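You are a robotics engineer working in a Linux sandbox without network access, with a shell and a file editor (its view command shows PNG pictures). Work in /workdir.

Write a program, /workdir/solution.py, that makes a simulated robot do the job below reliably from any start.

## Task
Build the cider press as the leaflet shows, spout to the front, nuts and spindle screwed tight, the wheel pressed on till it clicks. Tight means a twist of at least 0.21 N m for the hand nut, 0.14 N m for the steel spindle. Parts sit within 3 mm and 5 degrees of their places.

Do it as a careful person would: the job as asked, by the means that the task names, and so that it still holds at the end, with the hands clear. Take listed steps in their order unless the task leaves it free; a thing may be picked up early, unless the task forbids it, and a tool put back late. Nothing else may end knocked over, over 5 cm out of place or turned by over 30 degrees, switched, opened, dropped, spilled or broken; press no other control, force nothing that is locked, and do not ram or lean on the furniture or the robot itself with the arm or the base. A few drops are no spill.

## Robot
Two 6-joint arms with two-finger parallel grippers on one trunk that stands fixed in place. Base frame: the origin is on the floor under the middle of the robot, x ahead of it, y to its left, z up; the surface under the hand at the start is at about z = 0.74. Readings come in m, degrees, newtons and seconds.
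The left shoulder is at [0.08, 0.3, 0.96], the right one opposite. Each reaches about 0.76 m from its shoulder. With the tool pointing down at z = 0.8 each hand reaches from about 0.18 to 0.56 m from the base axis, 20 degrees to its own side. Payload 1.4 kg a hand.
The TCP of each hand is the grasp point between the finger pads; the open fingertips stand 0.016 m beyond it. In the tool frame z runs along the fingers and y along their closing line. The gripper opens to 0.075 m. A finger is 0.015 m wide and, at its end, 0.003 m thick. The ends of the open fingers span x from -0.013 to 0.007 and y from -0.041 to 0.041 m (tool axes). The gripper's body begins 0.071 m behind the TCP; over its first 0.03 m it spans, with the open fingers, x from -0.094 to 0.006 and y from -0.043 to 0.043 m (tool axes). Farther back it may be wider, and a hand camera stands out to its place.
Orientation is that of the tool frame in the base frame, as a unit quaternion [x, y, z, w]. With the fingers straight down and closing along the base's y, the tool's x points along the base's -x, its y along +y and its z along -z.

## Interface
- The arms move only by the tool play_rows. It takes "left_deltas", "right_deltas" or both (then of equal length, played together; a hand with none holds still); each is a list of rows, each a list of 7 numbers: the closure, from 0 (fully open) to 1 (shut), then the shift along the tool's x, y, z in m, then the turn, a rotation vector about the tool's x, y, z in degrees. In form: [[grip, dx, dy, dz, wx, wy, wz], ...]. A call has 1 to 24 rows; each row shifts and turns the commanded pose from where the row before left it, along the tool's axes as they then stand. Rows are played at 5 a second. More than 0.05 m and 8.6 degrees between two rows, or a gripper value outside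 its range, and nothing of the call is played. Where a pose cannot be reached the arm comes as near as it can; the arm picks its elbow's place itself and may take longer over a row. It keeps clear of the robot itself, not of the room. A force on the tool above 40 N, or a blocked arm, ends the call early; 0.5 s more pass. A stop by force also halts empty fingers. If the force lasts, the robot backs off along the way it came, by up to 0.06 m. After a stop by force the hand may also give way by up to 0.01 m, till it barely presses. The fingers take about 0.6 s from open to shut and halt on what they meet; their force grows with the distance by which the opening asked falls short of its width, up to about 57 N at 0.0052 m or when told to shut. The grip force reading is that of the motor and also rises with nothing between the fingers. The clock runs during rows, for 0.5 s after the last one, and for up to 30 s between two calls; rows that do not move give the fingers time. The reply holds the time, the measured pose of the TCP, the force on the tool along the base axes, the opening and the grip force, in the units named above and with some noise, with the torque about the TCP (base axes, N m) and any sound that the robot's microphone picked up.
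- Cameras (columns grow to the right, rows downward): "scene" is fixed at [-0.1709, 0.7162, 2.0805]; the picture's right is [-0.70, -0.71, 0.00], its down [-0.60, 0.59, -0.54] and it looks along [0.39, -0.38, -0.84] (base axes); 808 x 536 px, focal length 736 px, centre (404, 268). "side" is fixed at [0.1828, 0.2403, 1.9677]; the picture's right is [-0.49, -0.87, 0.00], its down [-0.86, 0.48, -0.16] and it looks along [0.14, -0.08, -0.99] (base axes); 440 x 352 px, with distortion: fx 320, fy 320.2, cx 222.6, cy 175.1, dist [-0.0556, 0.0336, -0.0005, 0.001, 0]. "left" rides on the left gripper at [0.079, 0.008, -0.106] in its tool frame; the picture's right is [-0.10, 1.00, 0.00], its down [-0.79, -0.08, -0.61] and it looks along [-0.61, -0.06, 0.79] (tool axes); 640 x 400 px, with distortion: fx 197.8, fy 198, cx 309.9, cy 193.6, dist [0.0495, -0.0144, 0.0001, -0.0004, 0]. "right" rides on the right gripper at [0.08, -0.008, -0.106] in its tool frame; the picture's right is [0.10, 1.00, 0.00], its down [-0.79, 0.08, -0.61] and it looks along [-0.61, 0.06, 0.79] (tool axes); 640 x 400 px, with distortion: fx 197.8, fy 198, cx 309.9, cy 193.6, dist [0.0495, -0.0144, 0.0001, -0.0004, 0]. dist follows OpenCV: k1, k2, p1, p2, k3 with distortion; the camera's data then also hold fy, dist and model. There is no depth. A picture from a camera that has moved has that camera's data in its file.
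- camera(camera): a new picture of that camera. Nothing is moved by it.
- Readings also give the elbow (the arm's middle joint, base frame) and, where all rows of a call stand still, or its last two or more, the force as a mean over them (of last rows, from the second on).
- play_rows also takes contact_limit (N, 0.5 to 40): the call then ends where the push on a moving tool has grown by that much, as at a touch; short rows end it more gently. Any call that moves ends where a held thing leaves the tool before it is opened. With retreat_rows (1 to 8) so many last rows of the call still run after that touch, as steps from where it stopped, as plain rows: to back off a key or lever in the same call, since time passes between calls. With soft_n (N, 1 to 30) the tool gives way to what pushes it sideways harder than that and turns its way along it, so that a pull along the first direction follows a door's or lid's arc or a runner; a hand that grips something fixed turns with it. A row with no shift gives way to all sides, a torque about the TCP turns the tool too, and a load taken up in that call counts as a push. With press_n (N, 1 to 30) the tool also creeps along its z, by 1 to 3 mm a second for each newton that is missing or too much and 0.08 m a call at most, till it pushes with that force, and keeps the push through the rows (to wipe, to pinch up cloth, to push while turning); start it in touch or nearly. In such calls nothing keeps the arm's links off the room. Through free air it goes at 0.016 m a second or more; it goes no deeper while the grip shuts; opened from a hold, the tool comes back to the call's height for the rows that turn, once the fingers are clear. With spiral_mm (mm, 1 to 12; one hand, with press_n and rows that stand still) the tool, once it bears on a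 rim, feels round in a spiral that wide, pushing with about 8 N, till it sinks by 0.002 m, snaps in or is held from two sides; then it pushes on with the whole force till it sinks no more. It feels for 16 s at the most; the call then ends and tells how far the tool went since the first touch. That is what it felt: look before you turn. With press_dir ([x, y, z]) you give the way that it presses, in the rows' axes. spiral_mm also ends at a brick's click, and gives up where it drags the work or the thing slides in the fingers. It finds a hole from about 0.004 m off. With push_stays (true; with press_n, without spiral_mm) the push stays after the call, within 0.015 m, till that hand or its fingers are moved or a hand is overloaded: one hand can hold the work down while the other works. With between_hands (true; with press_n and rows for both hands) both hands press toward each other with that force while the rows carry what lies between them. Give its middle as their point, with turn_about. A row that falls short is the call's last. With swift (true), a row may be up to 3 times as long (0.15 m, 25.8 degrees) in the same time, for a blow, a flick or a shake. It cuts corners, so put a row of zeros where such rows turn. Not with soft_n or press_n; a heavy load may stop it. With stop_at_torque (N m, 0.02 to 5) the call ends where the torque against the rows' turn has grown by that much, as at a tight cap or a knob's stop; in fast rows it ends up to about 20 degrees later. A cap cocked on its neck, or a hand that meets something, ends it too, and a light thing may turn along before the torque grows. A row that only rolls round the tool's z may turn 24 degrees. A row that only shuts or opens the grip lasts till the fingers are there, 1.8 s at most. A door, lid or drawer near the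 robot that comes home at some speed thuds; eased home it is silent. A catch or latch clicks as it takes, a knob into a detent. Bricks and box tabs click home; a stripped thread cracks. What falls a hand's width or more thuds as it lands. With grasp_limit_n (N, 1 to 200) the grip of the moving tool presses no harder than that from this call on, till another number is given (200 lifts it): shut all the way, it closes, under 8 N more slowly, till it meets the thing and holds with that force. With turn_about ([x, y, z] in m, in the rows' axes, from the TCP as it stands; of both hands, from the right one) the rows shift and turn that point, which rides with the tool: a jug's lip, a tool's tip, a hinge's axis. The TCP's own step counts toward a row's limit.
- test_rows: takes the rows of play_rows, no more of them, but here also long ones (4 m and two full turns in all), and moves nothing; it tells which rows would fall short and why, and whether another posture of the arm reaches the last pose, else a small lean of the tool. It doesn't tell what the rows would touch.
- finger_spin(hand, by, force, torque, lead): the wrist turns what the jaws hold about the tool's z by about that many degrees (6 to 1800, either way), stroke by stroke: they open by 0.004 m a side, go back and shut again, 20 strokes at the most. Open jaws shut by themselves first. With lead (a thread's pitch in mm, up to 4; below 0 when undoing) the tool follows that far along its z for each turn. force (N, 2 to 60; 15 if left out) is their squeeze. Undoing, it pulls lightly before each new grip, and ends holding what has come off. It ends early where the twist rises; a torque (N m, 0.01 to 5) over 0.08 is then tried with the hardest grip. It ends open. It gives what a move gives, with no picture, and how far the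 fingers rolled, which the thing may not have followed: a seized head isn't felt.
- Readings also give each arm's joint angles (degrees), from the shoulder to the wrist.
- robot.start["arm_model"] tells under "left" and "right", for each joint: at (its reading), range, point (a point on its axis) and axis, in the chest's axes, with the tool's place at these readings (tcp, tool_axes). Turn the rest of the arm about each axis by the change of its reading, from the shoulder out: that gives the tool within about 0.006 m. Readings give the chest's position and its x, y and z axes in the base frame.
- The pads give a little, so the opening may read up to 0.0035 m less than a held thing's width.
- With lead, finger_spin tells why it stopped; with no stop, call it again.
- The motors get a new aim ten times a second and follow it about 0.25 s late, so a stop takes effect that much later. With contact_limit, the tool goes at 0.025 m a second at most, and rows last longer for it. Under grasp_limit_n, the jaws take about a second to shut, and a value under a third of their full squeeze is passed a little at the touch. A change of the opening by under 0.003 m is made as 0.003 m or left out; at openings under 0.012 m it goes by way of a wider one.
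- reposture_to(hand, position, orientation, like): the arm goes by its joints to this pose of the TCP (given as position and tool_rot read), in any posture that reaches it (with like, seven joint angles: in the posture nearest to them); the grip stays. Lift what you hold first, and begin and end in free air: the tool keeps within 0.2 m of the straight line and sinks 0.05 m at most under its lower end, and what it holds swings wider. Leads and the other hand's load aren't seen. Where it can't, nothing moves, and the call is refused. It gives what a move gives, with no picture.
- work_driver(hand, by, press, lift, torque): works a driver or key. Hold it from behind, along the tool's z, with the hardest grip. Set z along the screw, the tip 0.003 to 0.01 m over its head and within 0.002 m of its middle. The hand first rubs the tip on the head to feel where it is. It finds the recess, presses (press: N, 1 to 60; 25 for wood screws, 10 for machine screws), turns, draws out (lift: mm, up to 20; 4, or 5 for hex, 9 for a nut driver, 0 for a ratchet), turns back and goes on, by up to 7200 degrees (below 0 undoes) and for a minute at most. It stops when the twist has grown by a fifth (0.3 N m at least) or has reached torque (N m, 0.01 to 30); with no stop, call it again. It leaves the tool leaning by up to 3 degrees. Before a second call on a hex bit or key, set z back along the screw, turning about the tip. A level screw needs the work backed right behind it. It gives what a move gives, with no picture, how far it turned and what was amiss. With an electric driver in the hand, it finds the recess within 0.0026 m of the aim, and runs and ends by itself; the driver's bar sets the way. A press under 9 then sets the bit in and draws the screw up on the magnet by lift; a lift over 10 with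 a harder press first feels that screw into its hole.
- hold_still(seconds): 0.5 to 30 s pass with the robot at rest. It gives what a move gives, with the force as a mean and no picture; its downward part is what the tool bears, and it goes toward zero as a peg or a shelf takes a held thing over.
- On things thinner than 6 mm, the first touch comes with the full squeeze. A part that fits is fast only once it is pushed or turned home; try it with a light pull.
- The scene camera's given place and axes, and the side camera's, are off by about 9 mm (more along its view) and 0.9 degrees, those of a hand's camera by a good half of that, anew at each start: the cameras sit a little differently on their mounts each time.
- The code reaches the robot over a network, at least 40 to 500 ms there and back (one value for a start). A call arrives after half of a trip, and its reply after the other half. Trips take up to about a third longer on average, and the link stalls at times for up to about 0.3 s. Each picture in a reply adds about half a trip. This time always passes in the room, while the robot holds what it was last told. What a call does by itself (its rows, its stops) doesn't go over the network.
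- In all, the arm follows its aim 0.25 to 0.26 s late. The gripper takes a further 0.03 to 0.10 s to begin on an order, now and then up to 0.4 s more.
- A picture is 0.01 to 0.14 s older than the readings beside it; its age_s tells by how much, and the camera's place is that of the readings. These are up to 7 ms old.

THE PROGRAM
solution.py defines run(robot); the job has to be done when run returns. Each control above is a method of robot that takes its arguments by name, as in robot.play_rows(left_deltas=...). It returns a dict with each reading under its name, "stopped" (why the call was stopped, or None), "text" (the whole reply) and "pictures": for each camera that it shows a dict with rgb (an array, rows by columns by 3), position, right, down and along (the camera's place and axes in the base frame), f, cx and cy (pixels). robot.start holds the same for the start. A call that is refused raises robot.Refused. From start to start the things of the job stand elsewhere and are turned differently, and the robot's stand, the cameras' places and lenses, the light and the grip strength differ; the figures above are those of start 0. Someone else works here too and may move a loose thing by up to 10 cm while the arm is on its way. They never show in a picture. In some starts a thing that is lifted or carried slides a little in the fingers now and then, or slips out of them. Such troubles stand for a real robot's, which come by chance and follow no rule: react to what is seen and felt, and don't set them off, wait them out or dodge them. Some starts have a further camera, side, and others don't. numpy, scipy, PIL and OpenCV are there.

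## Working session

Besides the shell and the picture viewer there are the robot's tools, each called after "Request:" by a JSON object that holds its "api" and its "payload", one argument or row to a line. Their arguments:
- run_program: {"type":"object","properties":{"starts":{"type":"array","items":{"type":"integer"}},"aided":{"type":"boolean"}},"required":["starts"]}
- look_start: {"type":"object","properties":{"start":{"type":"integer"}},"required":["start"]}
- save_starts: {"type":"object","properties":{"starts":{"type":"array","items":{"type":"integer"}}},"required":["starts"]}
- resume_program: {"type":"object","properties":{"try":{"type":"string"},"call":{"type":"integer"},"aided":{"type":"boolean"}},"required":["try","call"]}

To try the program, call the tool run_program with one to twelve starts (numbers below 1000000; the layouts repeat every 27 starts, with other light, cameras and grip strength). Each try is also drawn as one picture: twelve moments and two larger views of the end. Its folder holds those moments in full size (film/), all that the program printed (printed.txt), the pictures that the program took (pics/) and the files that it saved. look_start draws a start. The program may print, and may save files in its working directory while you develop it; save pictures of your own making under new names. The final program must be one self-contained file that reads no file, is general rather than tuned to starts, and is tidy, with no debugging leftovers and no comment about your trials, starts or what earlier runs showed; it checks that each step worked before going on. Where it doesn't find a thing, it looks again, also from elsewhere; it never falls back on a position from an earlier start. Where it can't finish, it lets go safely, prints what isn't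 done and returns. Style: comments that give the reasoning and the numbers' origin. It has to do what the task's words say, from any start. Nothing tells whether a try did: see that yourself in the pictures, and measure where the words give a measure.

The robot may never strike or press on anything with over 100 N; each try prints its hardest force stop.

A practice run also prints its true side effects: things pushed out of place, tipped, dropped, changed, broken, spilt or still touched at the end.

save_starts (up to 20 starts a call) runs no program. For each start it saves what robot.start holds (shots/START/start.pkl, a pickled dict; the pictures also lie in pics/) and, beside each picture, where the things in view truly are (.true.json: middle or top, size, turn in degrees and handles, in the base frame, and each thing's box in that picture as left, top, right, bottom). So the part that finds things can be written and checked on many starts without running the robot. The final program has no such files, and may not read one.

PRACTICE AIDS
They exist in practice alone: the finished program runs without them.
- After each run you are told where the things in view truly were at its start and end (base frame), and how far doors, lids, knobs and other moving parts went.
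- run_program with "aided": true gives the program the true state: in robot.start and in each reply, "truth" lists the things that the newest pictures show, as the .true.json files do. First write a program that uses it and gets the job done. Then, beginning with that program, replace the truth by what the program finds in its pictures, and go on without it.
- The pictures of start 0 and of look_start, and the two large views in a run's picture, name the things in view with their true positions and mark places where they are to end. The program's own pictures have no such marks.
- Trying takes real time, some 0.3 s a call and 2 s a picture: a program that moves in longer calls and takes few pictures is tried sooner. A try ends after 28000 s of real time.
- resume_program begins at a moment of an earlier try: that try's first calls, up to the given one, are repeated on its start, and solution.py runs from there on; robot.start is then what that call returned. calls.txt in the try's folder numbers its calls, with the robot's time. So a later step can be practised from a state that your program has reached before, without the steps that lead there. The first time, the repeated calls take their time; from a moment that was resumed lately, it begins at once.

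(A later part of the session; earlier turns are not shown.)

```bash
cd /workdir/dev; cat src/10_geometry.py src/20_robot.py src/30_parts.py
```

```text
import functools
import heapq
import itertools

import cv2
import numpy as np
from scipy.spatial import ConvexHull
from scipy.spatial.transform import Rotation

# --------------------------------------------------------------------------------------
# Poses.  Lengths are in m, angles in degrees, a pose is a 4 x 4 matrix or a stack of them.
# A step is a small change of pose: three shifts, then a rotation vector.
# --------------------------------------------------------------------------------------

MM = 0.001
TABLE_Z = 0.74
UP = np.array([0.0, 0.0, 1.0])


def shift(x=0.0, y=0.0, z=0.0):
    x, y, z = np.broadcast_arrays(x, y, z)
    pose = np.zeros(x.shape + (4, 4)) + np.eye(4)
    pose[..., 0, 3], pose[..., 1, 3], pose[..., 2, 3] = x, y, z
    return pose


def _turn(angle, i, j):
    angle = np.radians(angle)
    pose = np.zeros(np.shape(angle) + (4, 4)) + np.eye(4)
    pose[..., i, i] = pose[..., j, j] = np.cos(angle)
    pose[..., j, i] = np.sin(angle)
    pose[..., i, j] = -np.sin(angle)
    return pose


def turn_x(angle):
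    return _turn(angle, 1, 2)


def turn_y(angle):
    return _turn(angle, 2, 0)


def turn_z(angle):
    return _turn(angle, 0, 1)


def pose_of(rotation, place):
    pose = shift(*np.moveaxis(np.asarray(place, float), -1, 0))
    pose[..., :3, :3] = rotation.as_matrix()
    return pose


def moved(pose, by):
    """The pose shifted along the axes of the frame that it is given in."""
    return shift(*np.moveaxis(np.asarray(by, float), -1, 0)) @ pose


def inverse(pose):
    back = np.zeros_like(pose) + np.eye(4)
    back[..., :3, :3] = np.swapaxes(pose[..., :3, :3], -1, -2)
    back[..., :3, 3] = -(back[..., :3, :3] @ pose[..., :3, 3:])[..., 0]
    return back


def apply(pose, points):
    points = np.asarray(points, float)
    if pose.ndim == 2:
        return points @ pose[:3, :3].T + pose[:3, 3]
    return points @ np.swapaxes(pose[..., :3, :3], -1, -2) + pose[..., None, :3, 3]


def from_step(step):
    step = np.asarray(step, float)
    return pose_of(Rotation.from_rotvec(np.radians(step[..., 3:])), step[..., :3])


def to_step(pose):
    turn = np.degrees(Rotation.from_matrix(pose[..., :3, :3]).as_rotvec())
    return np.concatenate([pose[..., :3, 3], turn], -1)


def carry_step(pose):
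    """Matrix that takes a small step in a pose's own axes to the frame that the pose is given in."""
    axes = pose[:3, :3]
    return np.block([[axes, np.radians(np.cross(pose[:3, 3], axes.T).T)], [np.zeros((3, 3)), axes]])


def yaw_of(pose):
    return np.degrees(np.arctan2(pose[..., 1, 0] - pose[..., 0, 1], pose[..., 0, 0] + pose[..., 1, 1]))


def lean_of(pose):
    """Angle between a pose's z and the z of the frame that it is given in."""
    return np.degrees(np.arccos(np.clip(pose[..., 2, 2], -1, 1)))


def wrap(angle, period=360.0):
    return (angle + period / 2) % period - period / 2


def unit(vector):
    return vector / np.maximum(np.linalg.norm(vector, axis=-1, keepdims=True), 1e-12)


def size(vector):
    return np.linalg.norm(vector, axis=-1)


# --------------------------------------------------------------------------------------
# Shapes: unions of convex solids, each spanned through a stack of like polygons, given in mm.
# --------------------------------------------------------------------------------------

GREY, WOOD, RED, BLACK, STEEL, HIDDEN = range(6)


def polygon(sides, apothem):
    """Regular polygon with a flat facing +x."""
    angle = np.radians((np.arange(sides) + 0.5) * 360 / sides)
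    return apothem / np.cos(np.pi / sides) * np.c_[np.cos(angle), np.sin(angle)]


def circle(radius, sides=20):
    return polygon(sides, radius * (1 + 2 * np.cos(np.pi / sides)) / 3)


def oblong(x0, x1, y0, y1):
    return np.array([[x1, y0], [x1, y1], [x0, y1], [x0, y0]])


def stack(levels, stuff, at=np.eye(4), smooth=False):
    """A solid through (polygon, height) pairs.  A smooth one has no creases between its sides."""
    return [(np.array([apply(at, np.c_[ring, np.full(len(ring), z)]) for ring, z in levels]) * MM, stuff, smooth)]


def solid(outline, z0, z1, stuff, at=np.eye(4), smooth=False):
    return stack([(outline, z0), (outline, z1)], stuff, at, smooth)


def turned(profile, stuff, at=np.eye(4), sides=20):
    return stack([(circle(radius, sides), z) for radius, z in profile], stuff, at, True)


def rod(radius, z0, z1, stuff, at=np.eye(4), sides=20):
    return turned([(radius, z0), (radius, z1)], stuff, at, sides)


def board(x, y, z, bevel):
    """A piece of wood, twice x by twice y, with all its edges broken."""
    def outline(inward):
        quarter = np.array([[x - inward, y - bevel - 0.4 * inward], [x - bevel - 0.4 * inward, y - inward]])
        half = np.vstack([quarter, quarter[::-1] * [-1, 1]])
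        return np.vstack([half, -half])

    return stack([(outline(bevel), 0), (outline(0), bevel), (outline(0), z - bevel), (outline(bevel), z)], WOOD, smooth=True)


def wall(profile, stuff, outline=functools.partial(polygon, 8), smooth=False):
    """A ring with this (inner radius, outer radius, height) profile, one solid for each side."""
    rings = [(outline(inner), outline(outer), z) for inner, outer, z in profile]
    return [stack([(np.array([outer[k - 1], outer[k], inner[k], inner[k - 1]]), z) for inner, outer, z in rings],
                  stuff, smooth=smooth)[0] for k in range(len(rings[0][0]))]


def hoop(inner, outer, height, stuff, sides):
    return wall([(inner, outer, 0), (inner, outer, height)], stuff, functools.partial(circle, sides=sides), True)


class Shape:
    """Solids with their planes (to cast rays at and to keep clear of) and their edges (to find in pictures)."""

    def __init__(self, solids):
        self.solids = solids
        most = max(rings[1:, :, 0].size for rings, _, _ in solids) + 2
        self.normals = np.zeros((len(solids), most, 3))
        self.offsets = np.ones((len(solids), most))
        self.stuff = np.array([stuff for _, stuff, _ in solids])
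        self.lumps = [rings.reshape(-1, 3) for rings, _, _ in solids]
        self.corners = np.vstack(self.lumps)
        self.middles = np.array([corners.mean(0) for corners in self.lumps])
        self.radii = np.array([size(corners - corners.mean(0)).max() for corners in self.lumps])
        self.middle = (self.corners.min(0) + self.corners.max(0)) / 2
        self.half = self.corners.max(0) - self.middle
        self.radius = size(self.corners - self.middle).max()
        edges, first = [], 0
        for index, (rings, _, smooth) in enumerate(solids):
            after = np.roll(rings, -1, 1)
            caps = np.cross(rings - rings[:, :1], after - rings[:, :1]).sum(1)[[0, -1]]
            normals = unit(np.vstack([caps, *np.cross(after[1:] - rings[:-1], rings[1:] - after[:-1])]))
            centres = np.vstack([rings.mean(1)[[0, -1]], *(rings[:-1] + rings[1:] + after[:-1] + after[1:]) / 4])
            normals *= np.sign(((centres - self.middles[index]) * normals).sum(1))[:, None]
            self.normals[index, :len(normals)] = normals
            self.offsets[index, :len(normals)] = (normals * centres).sum(1)
            count = rings.shape[1]
            corner = first + np.arange(len(rings) * count).reshape(-1, count)
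            side = corner[:-1] - first + 2
            below, above = np.vstack([np.zeros(count, int), side]), np.vstack([side, np.ones(count, int)])
            # Columns: two corners, the solid, two faces, and whether it shows only in outline.
            for columns in ((corner, np.roll(corner, -1, 1), index, below, above,
                             (normals[below] * normals[above]).sum(-1) > 0.5),
                            (corner[:-1], corner[1:], index, side, np.roll(side, 1, 1), smooth and count > 4)):
                edges.append(np.stack(np.broadcast_arrays(*columns), -1).reshape(-1, 6))
            first += corner.size
        self.edges = np.vstack(edges).astype(int)

    def cast(self, origin, rays):
        """For unit rays from one origin: those that hit, with distance, stuff and normal, nearest last."""

        def passes(middles, radii, chosen):
            along = chosen @ (middles - origin).T
            return (((middles - origin) ** 2).sum(-1) - along ** 2 < radii ** 2) & (along > -radii)

        near = np.flatnonzero(passes(self.middle, self.radius, rays))
        ray, index = np.nonzero(passes(self.middles, self.radii, rays[near]))
        ray = near[ray]
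        slope = np.einsum("nfi,ni->nf", self.normals[index], rays[ray])
        slope[np.abs(slope) < 1e-9] = 1e-9
        reach = (self.offsets - self.normals @ origin)[index] / slope
        enter = np.where(slope < 0, reach, -np.inf)
        face, enter = enter.argmax(1), enter.max(1)
        hits = np.flatnonzero((enter > 0) & (enter < np.where(slope > 0, reach, np.inf).min(1)))
        hits = hits[np.argsort(-enter[hits])]
        return ray[hits], enter[hits], self.stuff[index[hits]], self.normals[index[hits], face[hits]]

    def distances(self, points, within):
        """Distance of each point from the shape; infinite where it is surely over `within`."""
        found = np.full(len(points), np.inf)
        near = np.flatnonzero((np.abs(points - self.middle) - self.half).max(1) < within)
        apart = (points[near] ** 2).sum(1)[:, None] - 2 * points[near] @ self.middles.T + (self.middles ** 2).sum(1)
        point, index = np.nonzero(apart < (self.radii + within[near, None]) ** 2)
        beyond = np.einsum("nfi,ni->nf", self.normals[index], points[near[point]]) - self.offsets[index]
        caps, sides = beyond[:, :2].max(1), beyond[:, 2:].max(1)
        np.minimum.at(found, near[point], np.where(np.minimum(caps, sides) > 0, np.hypot(caps, sides),
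                                                   np.maximum(caps, sides)))
        return found

    def edges_from(self, origin):
        """Corner pairs of the edges that may show from this point."""
        facing = self.normals @ origin > self.offsets
        one, other = (facing[self.edges[:, 2], self.edges[:, k]] for k in (3, 4))
        return self.edges[np.where(self.edges[:, 5] > 0, one != other, one | other), :2]

    def cloud(self):
        """Evenly spread points of the shape, which stand for it while it is carried."""
        rng = np.random.default_rng(0)
        points = np.vstack([self.corners] + [rng.dirichlet(np.full(len(corners), 0.08), 30 + int(1e5 * r * r)) @ corners
                                             for corners, r in zip(self.lumps, self.radii)])
        apart, chosen = size(points - self.middle) + 1, []
        while len(chosen) < 130 and apart.max() > 8 * MM:
            chosen.append(apart.argmax())
            apart = np.minimum(apart, size(points - points[chosen[-1]]))
        return points[chosen]
# --------------------------------------------------------------------------------------
# The robot's build.  Link lengths and joint ranges are those of robot.start["arm_model"],
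# with the joints' signs chosen alike for both arms.
# --------------------------------------------------------------------------------------

SIDE = {"left": 1, "right": -1}
LOW = np.array([-148.0, -88, 2, -88, -88, -118])
HIGH = np.array([148.0, 118, 175, 88, 88, 118])
UPPER_ARM, FOREARM = 0.264, np.hypot(0.06, 0.245)
STRAIGHT = np.degrees(np.arctan2(0.06, 0.245))
WRIST_TO_TOOL = shift(0.044, 0, 0.1663)
LINKS = ((np.eye(4), turn_z, 2), (shift(0.02), turn_y, 1), (shift(z=UPPER_ARM), turn_y, 1),
         (shift(-0.06, 0, 0.245), turn_y, 1), (shift(z=0.074), turn_x, 0), (np.eye(4), turn_z, 2))
# The widest opening, and how far the middle of the pads lies beyond the TCP.
WIDEST, PAD = 0.075, 0.008


def shoulder(hand):
    return shift(0.06, 0.3 * SIDE[hand], 0.96)


def frames(hand, joints):
    """Poses of the six links and, last, of the tool."""
    found = [shoulder(hand)]
    for k, (link, turn, _) in enumerate(LINKS):
        found.append(found[-1] @ link @ turn(joints[..., k]))
    return found[1:] + [found[-1] @ WRIST_TO_TOOL]


def joints_for(hand, tool):
    """Joint angles with the elbow up; a pose out of reach gives an elbow beyond straight."""
    wrist = (inverse(shoulder(hand)) @ tool @ inverse(WRIST_TO_TOOL))[..., :3, 3]
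    swing = np.degrees(np.arctan2(wrist[..., 1], wrist[..., 0]))
    axes = turn_z(-swing) @ tool
    pitch = np.arctan2(axes[..., 0, 2], axes[..., 2, 2]) % (2 * np.pi)
    out = np.hypot(wrist[..., 0], wrist[..., 1]) - 0.02 - 0.074 * np.sin(pitch)
    up = wrist[..., 2] - 0.074 * np.cos(pitch)
    bend = np.arccos(np.clip((out ** 2 + up ** 2 - UPPER_ARM ** 2 - FOREARM ** 2) / (2 * UPPER_ARM * FOREARM), -1, 1))
    lift = np.degrees(np.arctan2(out, up) - np.arctan2(FOREARM * np.sin(bend), UPPER_ARM + FOREARM * np.cos(bend)))
    elbow = np.degrees(bend) + STRAIGHT
    return np.stack([swing, lift, elbow, np.degrees(pitch) - lift - elbow,
                     np.degrees(np.arcsin(np.clip(-axes[..., 1, 2], -1, 1))),
                     np.degrees(np.arctan2(axes[..., 1, 0], axes[..., 1, 1]))], -1)


def joint_axes(links):
    return (np.stack([pose[..., :3, axis] for pose, (_, _, axis) in zip(links, LINKS)], -2),
            np.stack([pose[..., :3, 3] for pose in links[:6]], -2))


def joint_torques(links, point, force, torque=(0, 0, 0)):
    """What a force at a point of the hand, and a torque on the hand, come to at each joint."""
    axes, places = joint_axes(links)
    return (axes * (np.cross(point[..., None, :] - places, force) + torque)).sum(-1)


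def own_weight(links):
    """Rough torques of the arm's own weight; they only scale the bending that is calibrated."""
    total = 0
    for k, mass, middle in ((1, 1.24, (0, 0, 0.132)), (2, 0.85, (-0.054, 0, 0.12)), (3, 0.46, (-0.05, 0, 0.058)),
                            (4, 0.35, (0, 0, 0.004)), (5, 0.7, (0.005, 0, 0.08))):
        total = total + joint_torques(links, (links[k] @ (*middle, 1))[..., :3], -9.81 * mass * UP) * (np.arange(6) <= k)
    return total


def strain(joints):
    """Cost of a posture: small in the middle of the joints' ranges, infinite where there is no room to correct."""
    room = np.minimum(joints - LOW, HIGH - joints)
    bend = joints[..., 2] - STRAIGHT
    cost = ((7 / np.maximum(room, 1)) ** 2).sum(-1) + (28 / np.maximum(bend, 1)) ** 2
    return np.where((room.min(-1) > 4) & (bend > 13), cost, np.inf)


# Sections of a finger in mm, from its outline in the hand cameras' pictures: z, the two ends in x, thickness.
FINGER = np.array([(15.5, -1.4, 2.9, 1.6), (12, -4.4, 7, 2.7), (-5.3, -17.8, 5, 7.1), (-33, -37.8, 5.4, 16.7),
                   (-47, -58, 6, 23), (-57, -92, 6, 26), (-70, -92, 6, 26)])

# Balls round the rest of the arm in mm: link (6 is the tool), middle, radius.
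BALLS = np.array([(6, x, y, -84, 20) for x in (-10, -44, -78) for y in (-32, 0, 32)]
                 + [(6, -44, 0, z, 34) for z in (-115, -145, -175)]
                 + [(6, x, 0, -118, 9) for x in (0, 16, 32, 48, 64)] + [(6, 88, 0, -116, 21)]
                 + [(3, x, 0, z, 33) for x, z in ((-45, 74), (-50, 37), (0, 0))]
                 + [(2, -58, 0, z, 35) for z in (45, 85, 125, 165, 205)] + [(2, -15, 0, 0, 52)]
                 + [(1, 0, 0, z, 42) for z in (80, 130, 180, 220)])


def balls_at(links):
    poses = np.stack(np.broadcast_arrays(*links), -3)[..., BALLS[:, 0], :3, :]
    return (poses[..., :3] @ (BALLS[:, 1:4, None] * MM))[..., 0] + poses[..., 3]


@functools.cache
def finger_points(width_mm):
    """Points on both fingers, each with the radius that covers the gaps between them."""
    points = []
    for z in (15.5, 12, 7, 1, -6, -14, -23, -33, -44, -56, -68):
        far, near, thick = (np.interp(-z, -FINGER[:, 0], FINGER[:, k]) for k in (1, 2, 3))
        for x in np.linspace(far, near, 2 + int((near - far) / (10 - 0.15 * z))):
            points += [(x, side * (width_mm / 2 + y), z, 0.05 * (16 - z)) for side in (1, -1) for y in (0, thick)]
    return np.array(points) * MM


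@functools.cache
def hand_shape(width_mm):
    """The hand as its camera sees it.  The open fingers' ends have true edges; the rest only hides things."""
    solids = solid(oblong(-95, 8, -62, 62), -101, -52, HIDDEN)
    for side in (1, -1):
        at = shift(0, side * (width_mm / 2 - 0.6)) @ np.diag([1, side, 1, 1])
        for k, pair in enumerate(zip(FINGER[1:], FINGER)):
            plain = k < 3 and width_mm > 73
            grow = 0 if plain else 1.2
            low, high = (oblong(far - grow, near + grow, -grow / 2, thick + grow) for _, far, near, thick in pair)
            solids += stack([(low, pair[0][0]), (high, pair[1][0] + grow * (k == 0))], BLACK if plain else HIDDEN, at)
    return Shape(solids)
# --------------------------------------------------------------------------------------
# The parts.  Sizes are in mm, fitted to the parts' edges in close pictures.  A part's frame
# lies in the middle of its underside, with z up as it sits in the press.
# --------------------------------------------------------------------------------------


class Grip:
    """Two opposite faces to hold a part by: their middle, the closing line (its y), width and free gap.

    The fingertips reach `past` that middle.
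    """

    def __init__(self, middle, axes, width, gap=7, cost=0.0, past=7.5):
        self.pose, self.depth = shift(*np.array(middle) * MM) @ axes, (FINGER[0, 0] - past) * MM
        self.width, self.opening, self.cost = width * MM, (width + 2 * gap) * MM, cost


class Kind:
    """What is known of a kind of part.

    `turns` is how many times in a full turn it looks alike, `rests` are the poses in which it can lie
    on a table (the one that it comes in first), and `mass` is in kg.
    """

    def __init__(self, name, solids, turns, grips=(), rests=(np.eye(4),), mass=0.0, rise=25):
        self.name, self.shape, self.turns, self.grips, self.mass = name, Shape(solids), turns, grips, mass
        self.rise = rise * MM
        self.alike = turn_z(np.arange(turns) * 360 / turns)
        self.rests = [moved(rest, -UP * apply(rest, self.shape.corners)[:, 2].min()) for rest in rests]


ROUND = 24
PLATE, PLATE_TOP, ROD_Y, SHOULDER_Z, ROD_TOP = (112, 148), 22, 122, 165.5, 204.8
PAN_FLOOR, BOSS_TOP, SLOT_FLOOR, RING_TOP, STAVE_TOP, RAM_TOP, BEAM_TOP = 3.6, 12, 4, 20, 100, 115.6, 22
ACROSS_X, ACROSS_Y, ACROSS_Z = turn_z(90), np.eye(4), turn_x(90)


def base_solids():
    solids = board(*PLATE, PLATE_TOP, 2)
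    for side in (1, -1):
        solids += rod(8, PLATE_TOP, SHOULDER_Z, STEEL, shift(0, side * ROD_Y))
        solids += turned([(3.6, SHOULDER_Z), (3.6, ROD_TOP - 1.4), (2.4, ROD_TOP)], STEEL, shift(0, side * ROD_Y), 12)
        solids += turned([(5, PLATE_TOP), (5, 34.7), (2.9, 38.1)], BLACK, shift(-104.5, side * 19.5), 12)
        for x in (73, -73):
            solids += turned([(7, PLATE_TOP), (7, 25.7), (4.2, 31)], BLACK, shift(x, side * 73), 12)
    return solids


def ring_solids():
    inner, slot_in, slot_out, outer = 50.5, 54.8, 66, 70.4
    solids = []
    for low, high, top in ((inner, slot_in, RING_TOP), (slot_in, slot_out, SLOT_FLOOR), (slot_out, outer, RING_TOP)):
        solids += wall([(low, high, 0), (low, high, top)], BLACK)
    end = np.array([[slot_in, 20.3], [slot_out, 20.3], polygon(8, slot_out)[0]])
    between = np.vstack([end, (end[1::-1] * [1, -1]) @ turn_z(45)[:2, :2].T])
    return solids + [solid(between, SLOT_FLOOR, RING_TOP, BLACK, turn_z(45 * k))[0] for k in range(8)]


def stave_solids(at=np.eye(4)):
    return stack([(oblong(-20, 20, -half, half), z) for half, z in ((5, 0), (5, 93.5), (3.5, STAVE_TOP))], WOOD, at)


def beam_solids():
    solids = solid(oblong(-138, 138, -16, 16), 0, BEAM_TOP, RED)
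    for x, radius in ((-ROD_Y, 4), (0, 5.9), (ROD_Y, 4)):
        solids += rod(radius, -0.05, BEAM_TOP + 0.05, BLACK, shift(x), 12)
    return solids


def wheel_solids():
    solids = hoop(35, 44, 9, RED, 24) + turned([(13, 0), (13, 22.6), (12.3, 23.3)], RED)
    return solids + [solid(oblong(10, 36, -3.8, 3.8), 1, 7.2, RED, turn_z(60 * k))[0] for k in range(6)]


BASE = Kind("base", base_solids(), 1)
RACK = Kind("rack", solid(oblong(-112, 112, -46, 46), 0, 29.5, WOOD), 2)
CUP = Kind("cup", rod(28.2, 0, 7, WOOD) + rod(14, 7, 49, WOOD) + rod(8, 48.5, 49.1, HIDDEN), ROUND)
BOWL = Kind("bowl", hoop(92.3, 94.8, 23, STEEL, 48) + rod(92.7, 0, PAN_FLOOR, STEEL, sides=24)
            + stack([(polygon(8, r), z) for r, z in ((49.6, PAN_FLOOR), (49.6, 8), (47.3, BOSS_TOP))], STEEL), 8)
SPOUT = Shape([solid(oblong(-127.7, -94, *across), *upward, STEEL)[0] for across, upward in
               (((-12.8, 12.8), (0, 3)), ((-12.8, -10.3), (3, 13)), ((10.3, 12.8), (3, 13)))])
PAN = Kind("pan", BOWL.shape.solids + SPOUT.solids, 1, mass=0.2,
           grips=[Grip(apply(turn_z(a), (93.6, 0, 16)), turn_z(a + 90), 2.2, 8) for a in range(-150, 151, 15)])
RING = Kind("ring", ring_solids(), 8, [Grip((60.4, 0, 16), ACROSS_X, 20, 5)], mass=0.1)
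STAVE = Kind("stave", stave_solids(), 2, mass=0.03, rise=32,
             grips=[Grip((0, 0, 86), ACROSS_Y, 10), Grip((0, 0, 88), ACROSS_X, 40, 3.5, cost=1.0),
                    Grip((0, 0, 55), ACROSS_Y, 10, cost=1.0), Grip((0, 0, 55), ACROSS_X, 40, 3.5, cost=2.0)])
RACK_SLOTS = [shift(x, y, 8) for x in (-81, -27, 27, 81) for y in (-25, 25)]
FULL_RACK = Kind("rack of staves", RACK.shape.solids + [stave_solids(slot)[0] for slot in RACK_SLOTS], 2)
HOOP = Kind("hoop", wall([(50.4, 71.6, 0), (50.4, 71.6, 15.8), (52.1, 69.9, 17.5)], RED), 8,
            [Grip((61, 0, 12), ACROSS_X, 21.2)], mass=0.08)
RAM = Kind("ram", rod(48.5, 0, 14.8, WOOD, sides=32) + rod(14, 14.8, 107.5, WOOD) + rod(14.2, 107.5, RAM_TOP, STEEL), ROUND,
           [Grip((0, 0, 102), ACROSS_Y, 28, 8)], mass=0.1)
BEAM = Kind("beam", beam_solids(), 2, mass=0.2,
            grips=[Grip((x, 0, 12.5), ACROSS_Y, 32, cost=abs(x) / 50) for x in (0, -30, 30, -60, 60)]
            + [Grip((x, 0, 11), ACROSS_Z, 22, 5, cost=abs(x) / 50) for x in (-18, 18, -45, 45)])
NUT = Kind("nut", rod(9.3, 0, 5.8, BLACK) + stack([(polygon(8, r), z) for r, z in ((14.9, 5.8), (14.9, 17.9), (14, 18.8))], BLACK),
           8, [Grip((0, 0, 13.5), ACROSS_X, 29.8, 6)], mass=0.02)
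SPINDLE = Kind("spindle", turned([(4.3, 0), (5.7, 1.5), (5.7, 50)], STEEL, sides=12) + solid(polygon(6, 13), 50, 64.5, STEEL)
               + rod(4.2, 64.5, 78.3, STEEL, sides=12), 6,
               [Grip((0, 0, 57), ACROSS_X, 26, 8), Grip((0, 0, 57), ACROSS_Y, 30, 6, cost=0.5)]
               + [Grip((0, 0, 40), turn_z(a), 11.4, 5, cost=1.0, past=4.5) for a in (0, 15, 30, 45)], [turn_y(-81)], mass=0.06)
WHEEL = Kind("wheel", wheel_solids(), 6, mass=0.04,
             grips=[Grip((0, 0, 19), turn_z(a), 26) for a in (0, 15, 30, 45)])
```

```bash
cd /workdir/dev; cat src/40_vision.py src/50_arm.py
```

```text
# --------------------------------------------------------------------------------------
# Pictures, and finding the edges of shapes in them.  A scene is a list of (shape, pose).
# --------------------------------------------------------------------------------------


class Picture:
    """A picture with its lens.  Camera axes: x to the right, y down, z along the view."""

    def __init__(self, data):
        self.rgb = np.asarray(data["rgb"], np.float32)
        self.focal = np.array([data["f"], data.get("fy", data["f"])], float)
        # The given centre counts from a pixel's corner, this program from its middle.
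        self.centre = np.array([data["cx"], data["cy"]], float) - 0.5
        self.dist = np.array(data.get("dist", np.zeros(5)), float)
        self.pose = pose_of(Rotation.from_matrix(np.array([data["right"], data["down"], data["along"]]).T),
                            data["position"])

    def _bend(self, flat):
        k1, k2, p1, p2, k3 = self.dist
        x, y = flat[..., 0], flat[..., 1]
        # The polynomial holds only within the picture, whose corners lie at r2 = 3.7.
        r2 = np.minimum(x * x + y * y, 3.8)
        gain = 1 + r2 * (k1 + r2 * (k2 + r2 * k3))
        return np.stack([x * gain + 2 * p1 * x * y + p2 * (r2 + 2 * x * x),
                         y * gain + 2 * p2 * x * y + p1 * (r2 + 2 * y * y)], -1)

    def pixels(self, points):
        """Pixels of points given in the camera's axes."""
        flat = np.clip(points[..., :2] / np.maximum(points[..., 2:], 1e-4), -20, 20)
        return self._bend(flat) * self.focal + self.centre

    def rays(self, pixels):
        bent = (np.asarray(pixels, float) - self.centre) / self.focal
        flat = bent.copy()
        for _ in range(5):
            flat += bent - self._bend(flat)
        return unit(np.concatenate([flat, np.ones_like(flat[..., :1])], -1))

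    def inside(self, pixels, border=3):
        rows, columns = self.rgb.shape[:2]
        return ((pixels > border) & (pixels < np.array([columns, rows]) - 1 - border)).all(-1)

    def sample(self, pixels, layers=None):
        layers = self.rgb if layers is None else layers
        grid = pixels.reshape(len(pixels), -1, 2).astype(np.float32)
        found = cv2.remap(layers, grid, None, cv2.INTER_LINEAR, borderMode=cv2.BORDER_REPLICATE)
        return found.reshape(pixels.shape[:-1] + layers.shape[2:])

    def grid(self, step):
        rows, columns = self.rgb.shape[:2]
        return np.stack(np.meshgrid(np.arange(step // 2, columns, step), np.arange(step // 2, rows, step)), -1)

    def uncovered(self, scene):
        """1 for the pixels that show nothing of this scene, else 0."""
        grid = self.grid(4)
        covered = first_hits(self.pose, self.rays(grid.reshape(-1, 2)), scene)[3] >= 0
        covered = cv2.dilate(covered.reshape(grid.shape[:2]).astype(np.float32), np.ones((3, 3)))
        return 1 - cv2.resize(covered, self.rgb.shape[1::-1])

    def balance(self, scene):
        """Scale the colours so that the grey table, the commonest thing at its height, is 1."""
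        grid = self.grid(10).reshape(-1, 2)
        rays = self.rays(grid)
        depth, _, _, which = first_hits(self.pose, rays, scene)
        hit = apply(self.pose, rays * depth[:, None])
        colour = self.rgb[grid[:, 1], grid[:, 0]]
        plain = (np.ptp(colour, axis=1) < 0.38 * colour.max(1)) & (colour.mean(1) > 0.55 * np.percentile(colour, 85))
        table = plain & (which < 0) & (np.abs(hit[:, 0] - 0.6) < 0.22) & (np.abs(hit[:, 1] - 0.05) < 0.6)
        self.rgb = self.rgb / np.median(colour[table if table.sum() > 25 else plain if plain.any() else ~plain], 0)


def first_hits(camera, rays, scene):
    """What rays from the camera meet in a scene on the table: distance, stuff, normal, which shape."""
    rays = rays @ camera[:3, :3].T
    depth = np.minimum((TABLE_Z - camera[2, 3]) / np.minimum(rays[:, 2], -1e-3), 5.0)
    stuff, which, normal = np.full(len(rays), GREY), np.full(len(rays), -1), np.tile(UP, (len(rays), 1))
    for index, (shape, pose) in enumerate(scene):
        ray, distance, met, face = shape.cast(apply(inverse(pose), camera[:3, 3]), rays @ pose[:3, :3])
        nearer = distance < depth[ray]
        ray = ray[nearer]
        depth[ray], stuff[ray], which[ray] = distance[nearer], met[nearer], index
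        normal[ray] = face[nearer] @ pose[:3, :3].T
    return depth, stuff, normal, which


def stuff_layers(picture):
    """For each stuff how much each pixel looks like it, from 0 to 1; for steel its brightness instead."""
    red, green, blue = np.moveaxis(picture.rgb + 0.04, -1, 0)
    bright = (red + green + blue) / 3
    redness, warmth = (red - green) / red, (green - blue) / green

    def ramp(value, low, high):
        return np.clip((value - low) / (high - low), 0, 1)

    return {RED: ramp(redness - 0.9 * warmth, 0.2, 0.42),
            WOOD: ramp(warmth, 0.14, 0.3) * ramp(redness, 0.08, 0.2) * (1 - ramp(redness - 0.9 * warmth, 0.2, 0.42)),
            BLACK: (1 - ramp(bright, 0.42, 0.62)) * (1 - ramp(redness, 0.15, 0.3)),
            STEEL: 2.5 * np.log(bright + 0.1)}


def contrast_table():
    """For each pair of stuffs a mix of red, green and blue that rises from the first to the second.

    Red and wood are told by hue, which shadows leave alone, black by brightness.  Pairs with no
    entry differ only by shading or gleam, of unknown sign.
    """
    table = np.zeros((6, 6, 3))
    for lows, high, mix in (((GREY, STEEL, BLACK), RED, (1, -1, 0)), ((WOOD,), RED, (1.1, -2.2, 0.6)),
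                            ((GREY, STEEL), WOOD, (1, 0, -1)), ((BLACK,), WOOD, (1, 0, 0)),
                            ((BLACK,), GREY, (0.33, 0.33, 0.33)), ((BLACK,), STEEL, (0.33, 0.33, 0.33))):
        for low in lows:
            table[low, high], table[high, low] = mix, -np.array(mix)
    return table


CONTRAST = contrast_table()
QUARTER_TURN = np.array([[0, 1], [-1, 0]])


class Edges:
    """Points on the edges that one shape of a scene shows, and the steps of colour found across them."""

    def __init__(self, picture, scene, index):
        self.picture = picture
        shape, pose = scene[index]
        view = inverse(picture.pose) @ pose
        ends = shape.corners[shape.edges_from(inverse(view)[:3, 3])]
        length = size(np.diff(picture.pixels(apply(view, ends)), axis=1)[:, 0])
        # Short edges of round things take turns, so that the spacing holds along a whole curve.
        spacing = np.clip(length.sum() / 500, 2, 5)
        count = np.diff(np.r_[0, np.round(np.cumsum(np.minimum(length, 500) / spacing))]).astype(int)
        edge = np.repeat(np.arange(len(ends)), count)
        part = (np.arange(len(edge)) - np.repeat(np.cumsum(count) - count, count) + 0.5) / count[edge]
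        along = ends[edge, 1] - ends[edge, 0]
        points = ends[edge, 0] + part[:, None] * along
        seen = apply(view, points)
        pixels = picture.pixels(seen)
        across = unit(picture.pixels(apply(view, points + 1e-4 * unit(along))) - pixels) @ QUARTER_TURN
        keep = np.flatnonzero(picture.inside(pixels) & (seen[:, 2] > 0.02))
        # Rays just beside an edge tell whether it is hidden, and what lies on its two sides.
        rays = picture.rays(pixels[keep] + np.array([-0.8, 0.8])[:, None, None] * across[keep])
        depth, stuff, normal, which = (found.reshape((2, len(keep)) + found.shape[1:]) for found in
                                       first_hits(picture.pose, rays.reshape(-1, 3), scene))
        distance = size(seen[keep])
        slack = 0.002 + 0.022 * distance
        apart = np.diff(rays * depth[..., None], axis=0)[0] @ picture.pose[:3, :3].T
        outline = (stuff[0] != stuff[1]) | (which[0] != which[1]) | (np.abs((apart * normal).sum(-1)).max(0) > 0.004)
        shows = (((which == index) & (np.abs(depth - distance) < slack)).any(0)
                 & (depth > distance - slack).all(0) & (stuff != HIDDEN).all(0)
                 & (outline | ((normal[0] * normal[1]).sum(1) < 0.85)))
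        keep = keep[shows]
        self.pixels, self.across, self.stuff = pixels[keep], across[keep], stuff[:, shows]
        self.outward = -np.diff((which[:, shows] == index).astype(int), axis=0)[0]
        self.mix = CONTRAST[self.stuff[0], self.stuff[1]]
        # Polished steel can mirror the wood beside it, so that pair is not counted on.
        self.sure = self.mix.any(1) & ~np.isin(self.stuff, (STEEL, WOOD)).all(0)
        self.mix[~self.mix.any(1)] = 0.33
        # A pose is judged by the outline, and by its sure part alone if there is enough of that.
        self.telling = outline[shows] & (self.sure | (self.sure.sum() < 0.4 * outline[shows].sum()))
        grade = np.stack([((picture.pixels(seen[keep] + 1e-5 * view[:3, k]) - self.pixels) * self.across).sum(1)
                          for k in range(3)], 1) / 1e-5
        # Pixels across each edge for a step of the shape in its own axes.
        self.slopes = np.c_[grade, np.radians(np.cross(points[keep], grade))]

    def search(self, reach):
        """For each half pixel across each edge: how clear a step of colour peaks there, and exactly where."""
        steps = np.arange(-2 * reach - 4, 2 * reach + 5) / 2
        lines = (self.pixels[:, None, None] + steps[:, None, None] * self.across[:, None, None]
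                 + np.array([-0.7, 0.7])[:, None] * (self.across @ QUARTER_TURN)[:, None, None])
        colour = self.picture.sample(lines).mean(2)
        level = np.einsum("nsc,nc->ns", colour, self.mix)
        by_hue = (self.mix.min(1) * self.mix.max(1) < 0)[:, None]
        # A step is told by ratios, which shading leaves alone, and placed by plain levels, whose blur is
        # even on both sides.
        ratio = np.where(by_hue, 0.6 * level / (colour.mean(2) + 0.15), np.sign(level) * np.log(np.abs(level) + 0.15))
        rise, sharp = (ratio[:, 4:] - ratio[:, :-4])[:, 1:-1], level[:, 2:] - level[:, :-2]
        score = np.where(self.sure[:, None], rise, np.abs(rise))
        peak = (score[:, 1:-1] >= score[:, :-2]) & (score[:, 1:-1] >= score[:, 2:])
        clear = peak * np.maximum(score[:, 1:-1], 0) ** 2 / (score[:, 1:-1] ** 2 + 0.09 ** 2)
        windows = np.lib.stride_tricks.sliding_window_view(sharp[:, 1:-1], 5, 1)
        mass = np.maximum(windows * np.sign(rise[:, 1:-1, None]), 1e-6) ** 3
        # Blur and gamma make the darker or more coloured stuff look 0.3 pixels smaller than it is.
        bias = 0.3 * self.sure * np.sign(self.stuff[0] - self.stuff[1])
        return clear, steps[4:-4] + mass @ (np.arange(-2, 3) / 2) / mass.sum(2) + bias[:, None]


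def rough_step(moves, clear, worth, rng):
    """The step that lays most edges on steps of colour at once; nearest steps alone mislead at thin walls.

    A step is given in units of what is allowed, and `moves` tells how each unit moves each edge point.
    """
    rows = np.arange(len(clear))

    def scores(tries, blur):
        field = cv2.GaussianBlur(clear, (25, 1), blur) * blur * 2.5
        field = np.pad(np.minimum(field, cv2.dilate(clear, np.ones((1, 9)))), ((0, 0), (1, 1)))
        columns = np.clip(np.rint(2 * tries @ moves.T + field.shape[1] // 2), 0, field.shape[1] - 1)
        return field[rows, columns.astype(int)] @ worth

    best = rng.normal(size=(40, 6))
    for blur in (4, 3, 2.5, 2, 1.6):
        tries = np.vstack([np.zeros(6), best, rng.multivariate_normal(best.mean(0), 1.6 * np.cov(best.T), 300)])
        best = tries[np.argsort(0.005 * worth.sum() * (tries ** 2).sum(1) - scores(tries, blur))[:25]]
    # A direction that only a few points tell of (a spout's turn, a stave's swing) is lost in that search.
    best = best[:5].mean(0)
    for k in (5, 4, 3, 2, 1, 0, 1, 2, 3):
        tries = np.tile(best, (142, 1))
        tries[1:, k] = np.linspace(-3.5, 3.5, 141)
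        best = tries[np.argmax(scores(tries, 1.6) - 0.25 * tries[:, k] ** 2)]
    return best


class Match:
    """A shape of a scene matched to a picture, by a step in its own axes with the covariance `allowed`.

    `firm` and `pull` are the normal equations of that step; `share` is the part of its `points`
    outline points that the picture bears out.
    """

    def __init__(self, picture, scene, index, allowed, rng):
        self.points, self.share, self.step = 0, 0.0, np.zeros(6)
        shape, pose = scene[index]
        for first in (True, False):
            start = self.step
            edges = Edges(picture, scene[:index] + [(shape, pose @ from_step(start))] + scene[index + 1:], index)
            if edges.telling.sum() < 8:
                self.points = 0
                return
            # Six independent directions of the step, from the least to the most visible.
            worth, root = np.where(edges.sure, 1, 0.4), np.linalg.cholesky(allowed)
            root = root @ np.linalg.eigh((edges.slopes @ root).T * worth @ edges.slopes @ root)[1]
            moves = edges.slopes @ root
            clear, places = edges.search(int(np.clip(3 * first * size(moves).max(), 4, 30)))
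            if first:
                self.step = root @ rough_step(moves, clear, worth, rng)
            rows = np.arange(len(clear))
            for blur in (1.3, 1.0, 0.8, 0.7):
                misses = places - (edges.slopes @ (self.step - start))[:, None]
                nearest = (clear * np.exp(-0.5 * (misses / blur) ** 2)).argmax(1)
                misses, strength = misses[rows, nearest], clear[rows, nearest]
                weights = 2 * worth * strength / (1 + (misses / blur) ** 2) ** 2
                # The whole outline may look a quarter of a pixel too wide, which must not pass for nearness.
                swell = weights * edges.outward
                weighted = edges.slopes.T * weights - np.outer(swell @ edges.slopes, swell) / (swell @ edges.outward + 16)
                self.firm = weighted @ edges.slopes
                self.pull = weighted @ misses + self.firm @ self.step
                self.step = allowed @ np.linalg.solve(np.eye(6) + self.firm @ allowed, self.pull)
            found = (strength > 0.22) & (np.abs(misses) < 1.1)
            self.points, self.share = edges.telling.sum(), found[edges.telling].mean()
            if np.abs(edges.slopes @ self.step).max() < 2:
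                break
        # Nothing is learned of a direction whose own points are hardly borne out: a third would be by chance.
        self.support = (worth * found) @ moves ** 2 / (worth @ moves ** 2 + 1e-9)
        vague = root * np.clip(0.5 - self.support, 0, None) * 20
        eased = np.linalg.inv(np.eye(6) + self.firm @ vague @ vague.T)
        self.firm, self.pull = eased @ self.firm, eased @ self.pull
# --------------------------------------------------------------------------------------
# An arm: where it truly is, and how to get it somewhere in spite of its soft, sticky joints.
# --------------------------------------------------------------------------------------

# Each joint pulls like a spring toward its command, in N m a degree (measured against a fixed rod).
STIFFNESS = np.radians([80.0, 80, 80, 10, 10, 10])
# Half the play between motor and link, in degrees (readings against the motion seen in pictures).
PLAY = np.array([0.17, 0, 0, 0.06, 0.15, 0.06])
# By how many degrees a command has to lead each joint (measured in free moves), and how much that may differ:
# a sag, its growth for each N m of weight, the friction against the way of the move, and its growth.
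USUAL_DRAG = np.array([(0, 0, 0.78, 0), (0, -0.02, 0.35, 0.12), (0.1, -0.02, 0.38, 0.11),
                       (0, -0.08, 0.68, 0.35), (0, 0, 1.05, 0.4), (0, 0, 1.0, 0.4)])
DRAG_SPREAD = np.array([(0.1, 0, 0.15, 0), (0.2, 0.03, 0.2, 0.025), (0.2, 0.04, 0.2, 0.03)] + [(0.15, 0.15, 0.2, 0.15)] * 3)

# What the readings do not know, each with six numbers, and how large it is to be expected: the joints'
# zeros, their bending in degrees a N m, the place of the shoulder, the camera's seat on the hand, and a
# small rest that wanders with the posture.
ZEROS, BENDING, STAND, MOUNT, WANDER = (slice(k, k + 6) for k in range(0, 30, 6))
USUAL_ERRORS = np.r_[np.zeros(6), 0.06, 0.03, 0.03, 0.15, 0.15, 0.1, np.zeros(18)]
ERROR_SPREAD = np.r_[np.full(6, 2.0), 0.001, 0.05, 0.05, 0.2, 0.2, 0.15, 0.009, 0.009, 0.009, 0.7, 0.7, 0.01,
                     0.0032, 0.0032, 0.0065, 0.6, 0.6, 0.6, 0.0006, 0.0006, 0.0006, 0.14, 0.14, 0.14]


class Trouble(Exception):
    """A step did not go as planned; the text says what was seen."""


class Arm:
    def __init__(self, robot, hand):
        self.robot, self.hand = robot, hand
        self.errors = USUAL_ERRORS.copy()
        self.drag, self.drag_cov = USUAL_DRAG.copy(), DRAG_SPREAD[:, :, None] ** 2 * np.eye(4)
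        self.held, self.grip, self.opening = None, None, WIDEST
        self.motors = self.joints = np.zeros(6)
        # Till the table has been looked over, the hand stays above the rods, the tallest things on it.
        self.floor = TABLE_Z + ROD_TOP * MM
        self.note(robot.start)
        self.joints = self.motors
        self.mount = inverse(self.read) @ Picture(robot.start["pictures"][hand]).pose
        self.command = self.joints

    # ---- Where the arm is.

    def note(self, reply):
        """Take in a reply's readings.  A link follows its motor only once the play is used up."""
        self.read = pose_of(Rotation.from_quat(reply[self.hand + "_tool_rot"]), reply[self.hand + "_position"])
        motors = joints_for(self.hand, self.read)
        lag = self.joints - self.motors
        self.motors, self.joints = motors, np.clip(self.joints, motors + np.minimum(-PLAY, lag), motors + np.maximum(PLAY, lag))
        self.width, self.reply = reply[self.hand + "_width"], reply

    def load(self, links):
        """Joint torques that carry the held part."""
        if self.held is None:
            return 0.0
        middle = (links[-1] @ self.held.pose @ (*self.held.kind.shape.middle, 1))[..., :3]
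        return joint_torques(links, middle, 9.81 * self.held.kind.mass * UP)

    def _bent(self, joints, errors):
        links = frames(self.hand, joints)
        return errors[..., ZEROS] + errors[..., BENDING] * (own_weight(links) - self.load(links))

    def _stand(self, errors):
        return shoulder(self.hand) @ from_step(errors[..., STAND]) @ inverse(shoulder(self.hand))

    def links(self, joints=None, errors=None):
        """True poses of the links and, last, of the tool."""
        joints, errors = self.joints if joints is None else joints, self.errors if errors is None else errors
        stand = self._stand(errors)
        links = [stand @ link for link in frames(self.hand, joints + self._bent(joints, errors))]
        return links[:-1] + [links[-1] @ from_step(errors[..., WANDER])]

    def tool(self, joints=None, errors=None):
        return self.links(joints, errors)[-1]

    def camera(self, joints=None, errors=None):
        errors = self.errors if errors is None else errors
        return self.tool(joints, errors) @ self.mount @ from_step(errors[..., MOUNT])

    def joints_to(self, tool):
        """Readings at which the tool truly has this pose."""
        true = joints_for(self.hand, inverse(self._stand(self.errors)) @ tool @ inverse(from_step(self.errors[WANDER])))
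        return true - self._bent(true - self.errors[ZEROS], self.errors)

    def outline(self, joints=None, width=None):
        """The arm as a scene, to keep clear of and to hide what lies behind it."""
        links = self.links(joints)
        blobs = [part for middle, radius in zip(balls_at(links) / MM, BALLS[:, 4])
                 for part in rod(radius, -radius, radius, HIDDEN, shift(*middle), sides=6)]
        return [(hand_shape(round((width or self.width) / MM)), links[-1]), (Shape(blobs), np.eye(4))]

    # ---- Moving.

    def pin(self, pose):
        """Make the command known.  Rows only add to it, and neither its start nor a stop is reported."""
        self.note(self.robot.reposture_to(hand=self.hand, position=pose[:3, 3].tolist(),
                                          orientation=Rotation.from_matrix(pose[:3, :3]).as_quat().tolist()))
        self.command = joints_for(self.hand, pose)

    def play(self, commands, openings=None, **options):
        """Send joint commands as rows, split where they would pass the limits of a row."""
        rows = []
        for command, opening in zip(commands, openings or itertools.repeat(self.opening)):
            command = np.clip(command, np.maximum(LOW, [-180, -180, STRAIGHT + 3, -180, -180, -180]), HIGH)
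            for count in itertools.count(1):
                poses = frames(self.hand, np.linspace(self.command, command, count + 1))[-1]
                steps = to_step(inverse(poses[:-1]) @ poses[1:])
                if size(steps[:, :3]).max() < 0.049 and size(steps[:, 3:]).max() < 8.5:
                    break
            rows += [[1 - opening / WIDEST, *step] for step in steps.tolist()]
            self.command, self.opening = command, opening
        for chunk in np.array_split(rows, -(-len(rows) // 24)):
            reply = self.robot.play_rows(**{self.hand + "_deltas": chunk.tolist()}, **options)
            self.note(reply)
            if reply["stopped"]:
                self.pin(self.read)
                raise Trouble(f"the {self.hand} arm was stopped: {reply['stopped']}")

    def _drag_terms(self, joints, way):
        links = frames(self.hand, joints)
        weight = own_weight(links) - self.load(links)
        return np.stack(np.broadcast_arrays(1.0, weight, way, way * np.abs(weight)), -1)

    def aim(self, joints, way=0, press=0.0):
        """Command that moves each joint the given way to these angles, or with way 0 holds it there.

        To press down with some newtons each joint is wound up by its own share; else the wrist would just give way.
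        """
        links = frames(self.hand, joints)
        pad = (links[-1] @ (0, 0, PAD, 1))[..., :3]
        wound = self.load(links) + joint_torques(links, pad, -np.asarray(press)[..., None, None] * UP)
        return joints + (self._drag_terms(joints, way) * self.drag).sum(-1) + wound / STIFFNESS

    def _learn(self, way, short, distance):
        """Correct the drag of the joints that went some way and fell short by this much; a Kalman step for each."""
        self.drag_cov = self.drag_cov + np.diag([0.15, 0, 0.07, 0]) ** 2 * min(distance / 20 + 0.03, 1)
        terms = self._drag_terms(self.joints, way) * np.abs(way)[:, None]
        tie = np.einsum("jab,jb->ja", self.drag_cov, terms)
        gain = tie / ((tie * terms).sum(1, keepdims=True) + 0.22 ** 2)
        self.drag = self.drag + gain * np.clip(short, -0.7, 0.7)[:, None]
        self.drag_cov = self.drag_cov - gain[:, :, None] * tie[:, None]

    def _rows_through(self, stops, pace):
        """Joint angles for each row on the way through these postures, easing in and out."""
        stops = np.vstack([self.joints, stops])
        tools = frames(self.hand, stops)[-1]
        turns = np.abs(np.diff(stops, axis=0))
        length = np.maximum.reduce([size(np.diff(tools[:, :3, 3], axis=0)) / 0.04, turns[:, :3].max(1) / 5.5,
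                                    size(to_step(inverse(tools[:-1]) @ tools[1:])[:, 3:]) / 7, turns.max(1) / 8])
        reached = np.r_[0, np.cumsum(length / pace + 1e-6)]
        count = int(reached[-1] + 1 + min(reached[-1], 1.5))
        speed = np.minimum(np.minimum(np.arange(count) + 1.5, count - np.arange(count)), 2.5)
        return np.stack([np.interp(np.cumsum(speed) / speed.sum() * reached[-1], reached, joint) for joint in stops.T], 1)

    def follow(self, stops, pace=1.0, free=True, opening=None, urge=0.0, press=0.0):
        """Go through these postures and rest at the last.  In free air, learn from what is missing there."""
        path, start = self._rows_through(stops, pace), self.joints
        change = np.diff(np.vstack([start, path]), axis=0)
        ways = np.sign(change) * (np.abs(change) > 0.004)
        commands = self.aim(path, ways, press) + urge * ways
        self.opening = self.opening if opening is None else opening
        self.play([*commands, commands[-1], commands[-1], self.aim(path[-1], 0, press)])
        # How far each joint went since it last turned round.
        run = np.abs(change * np.cumprod(ways[::-1] == ways[-1], 0)[::-1]).sum(0)
        self.joints = np.where(run > 1, self.motors - ways[-1] * PLAY, self.joints)
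        if free:
            went = (run > 1) | ((self.joints - start) * ways[-1] > 0.12) & (len(stops) == 1)
            self._learn(ways[-1] * went, path[-1] + urge * ways[-1] - self.joints, np.abs(change).sum())

    def line(self, tool, start=None):
        """Postures on a straight way of the tool to this pose."""
        start = self.tool() if start is None else start
        step = to_step(inverse(start) @ tool)
        count = 1 + int(size(step[:3]) / 0.012 + size(step[3:]) / 6)
        return self.joints_to(start @ from_step(step * np.linspace(0, 1, count + 1)[1:, None]))

    def slopes(self, point, joints=None):
        """How a degree of each joint shifts a point of the tool."""
        links = self.links(joints)
        axes, places = joint_axes(links)
        return np.radians(np.cross(axes, apply(links[-1], point) - places)).T

    def raised(self, tool, point, height):
        """The tool's pose once the shoulder alone has lifted a point of it by this height."""
        joints = self.joints_to(tool)
        return self.tool(joints + height / self.slopes(point, joints)[2, 1] * (np.arange(6) == 1))

    def toward(self, tool, point, within, slack):
        """The posture that brings a point of the tool near enough to where this pose has it.

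        Any joint that moves stops up to a quarter of a degree off, so as few as can be are moved.  The
        wrist stays where it is when it is near, and the large joints make up for it.  The shoulder stays
        if it would change the height by less than `slack`.
        """
        goal = self.joints_to(tool)
        slopes = self.slopes(point, goal)
        change = np.where(np.abs(goal - self.joints) < [0, 0, 0, 0.7, 0.6, 0.5], self.joints - goal, 0)
        change[:3] = -np.linalg.solve(slopes[:, :3], slopes @ change)
        wanted = goal + change - self.joints
        # What a turn of the elbow does across the shoulder's arc; along it the shoulder makes up for it.
        along = slopes[:, 1] @ slopes[:, 2] / size(slopes[:, 1]) ** 2
        if abs(wanted[2]) * size(slopes[:, 2] - along * slopes[:, 1]) < within:
            wanted[1:3] = wanted[1] + along * wanted[2], 0
        wanted[:2] *= np.abs(wanted[:2]) * size(slopes.T[:2]) > (within, slack)
        return self.joints + wanted

    def settle(self, tool, within, point=(0, 0, 0), slack=None, tries=6):
        """Correct in free air till a point of the tool is near enough.  Returns whether the arm had to move."""
        urge = np.zeros(6)
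        for done in range(tries):
            start = self.joints
            goal = self.toward(tool, point, within * (1 + 0.1 * done), (slack or within) * (1 + 0.1 * done))
            if (goal == start).all():
                return done > 0
            self.follow([goal], urge=urge)
            # It takes more to break a joint loose than to keep it going.
            urge = (urge + 0.15) * (np.abs(self.joints - start) < np.minimum(0.4 * np.abs(goal - start), 0.12))
        return True

    def push(self, forces, shake=0.0, joints=None):
        """Press down by these forces, one for each row, and come to rest at the last.

        `shake` is the share of their friction by which the joints are rocked, so that they yield to what guides the part.
        """
        joints = self.joints if joints is None else joints
        ways = shake * (-1.0) ** np.arange(len(forces))[:, None]
        ways[-1] = 0
        self.play(self.aim(np.tile(joints, (len(forces), 1)), ways, forces))

    def set_fingers(self, opening, **options):
        """Open or shut at rest.  The last row gives the fingers time to arrive."""
        self.play([self.aim(self.joints)] * 3, [self.opening, opening, opening], **options)
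```

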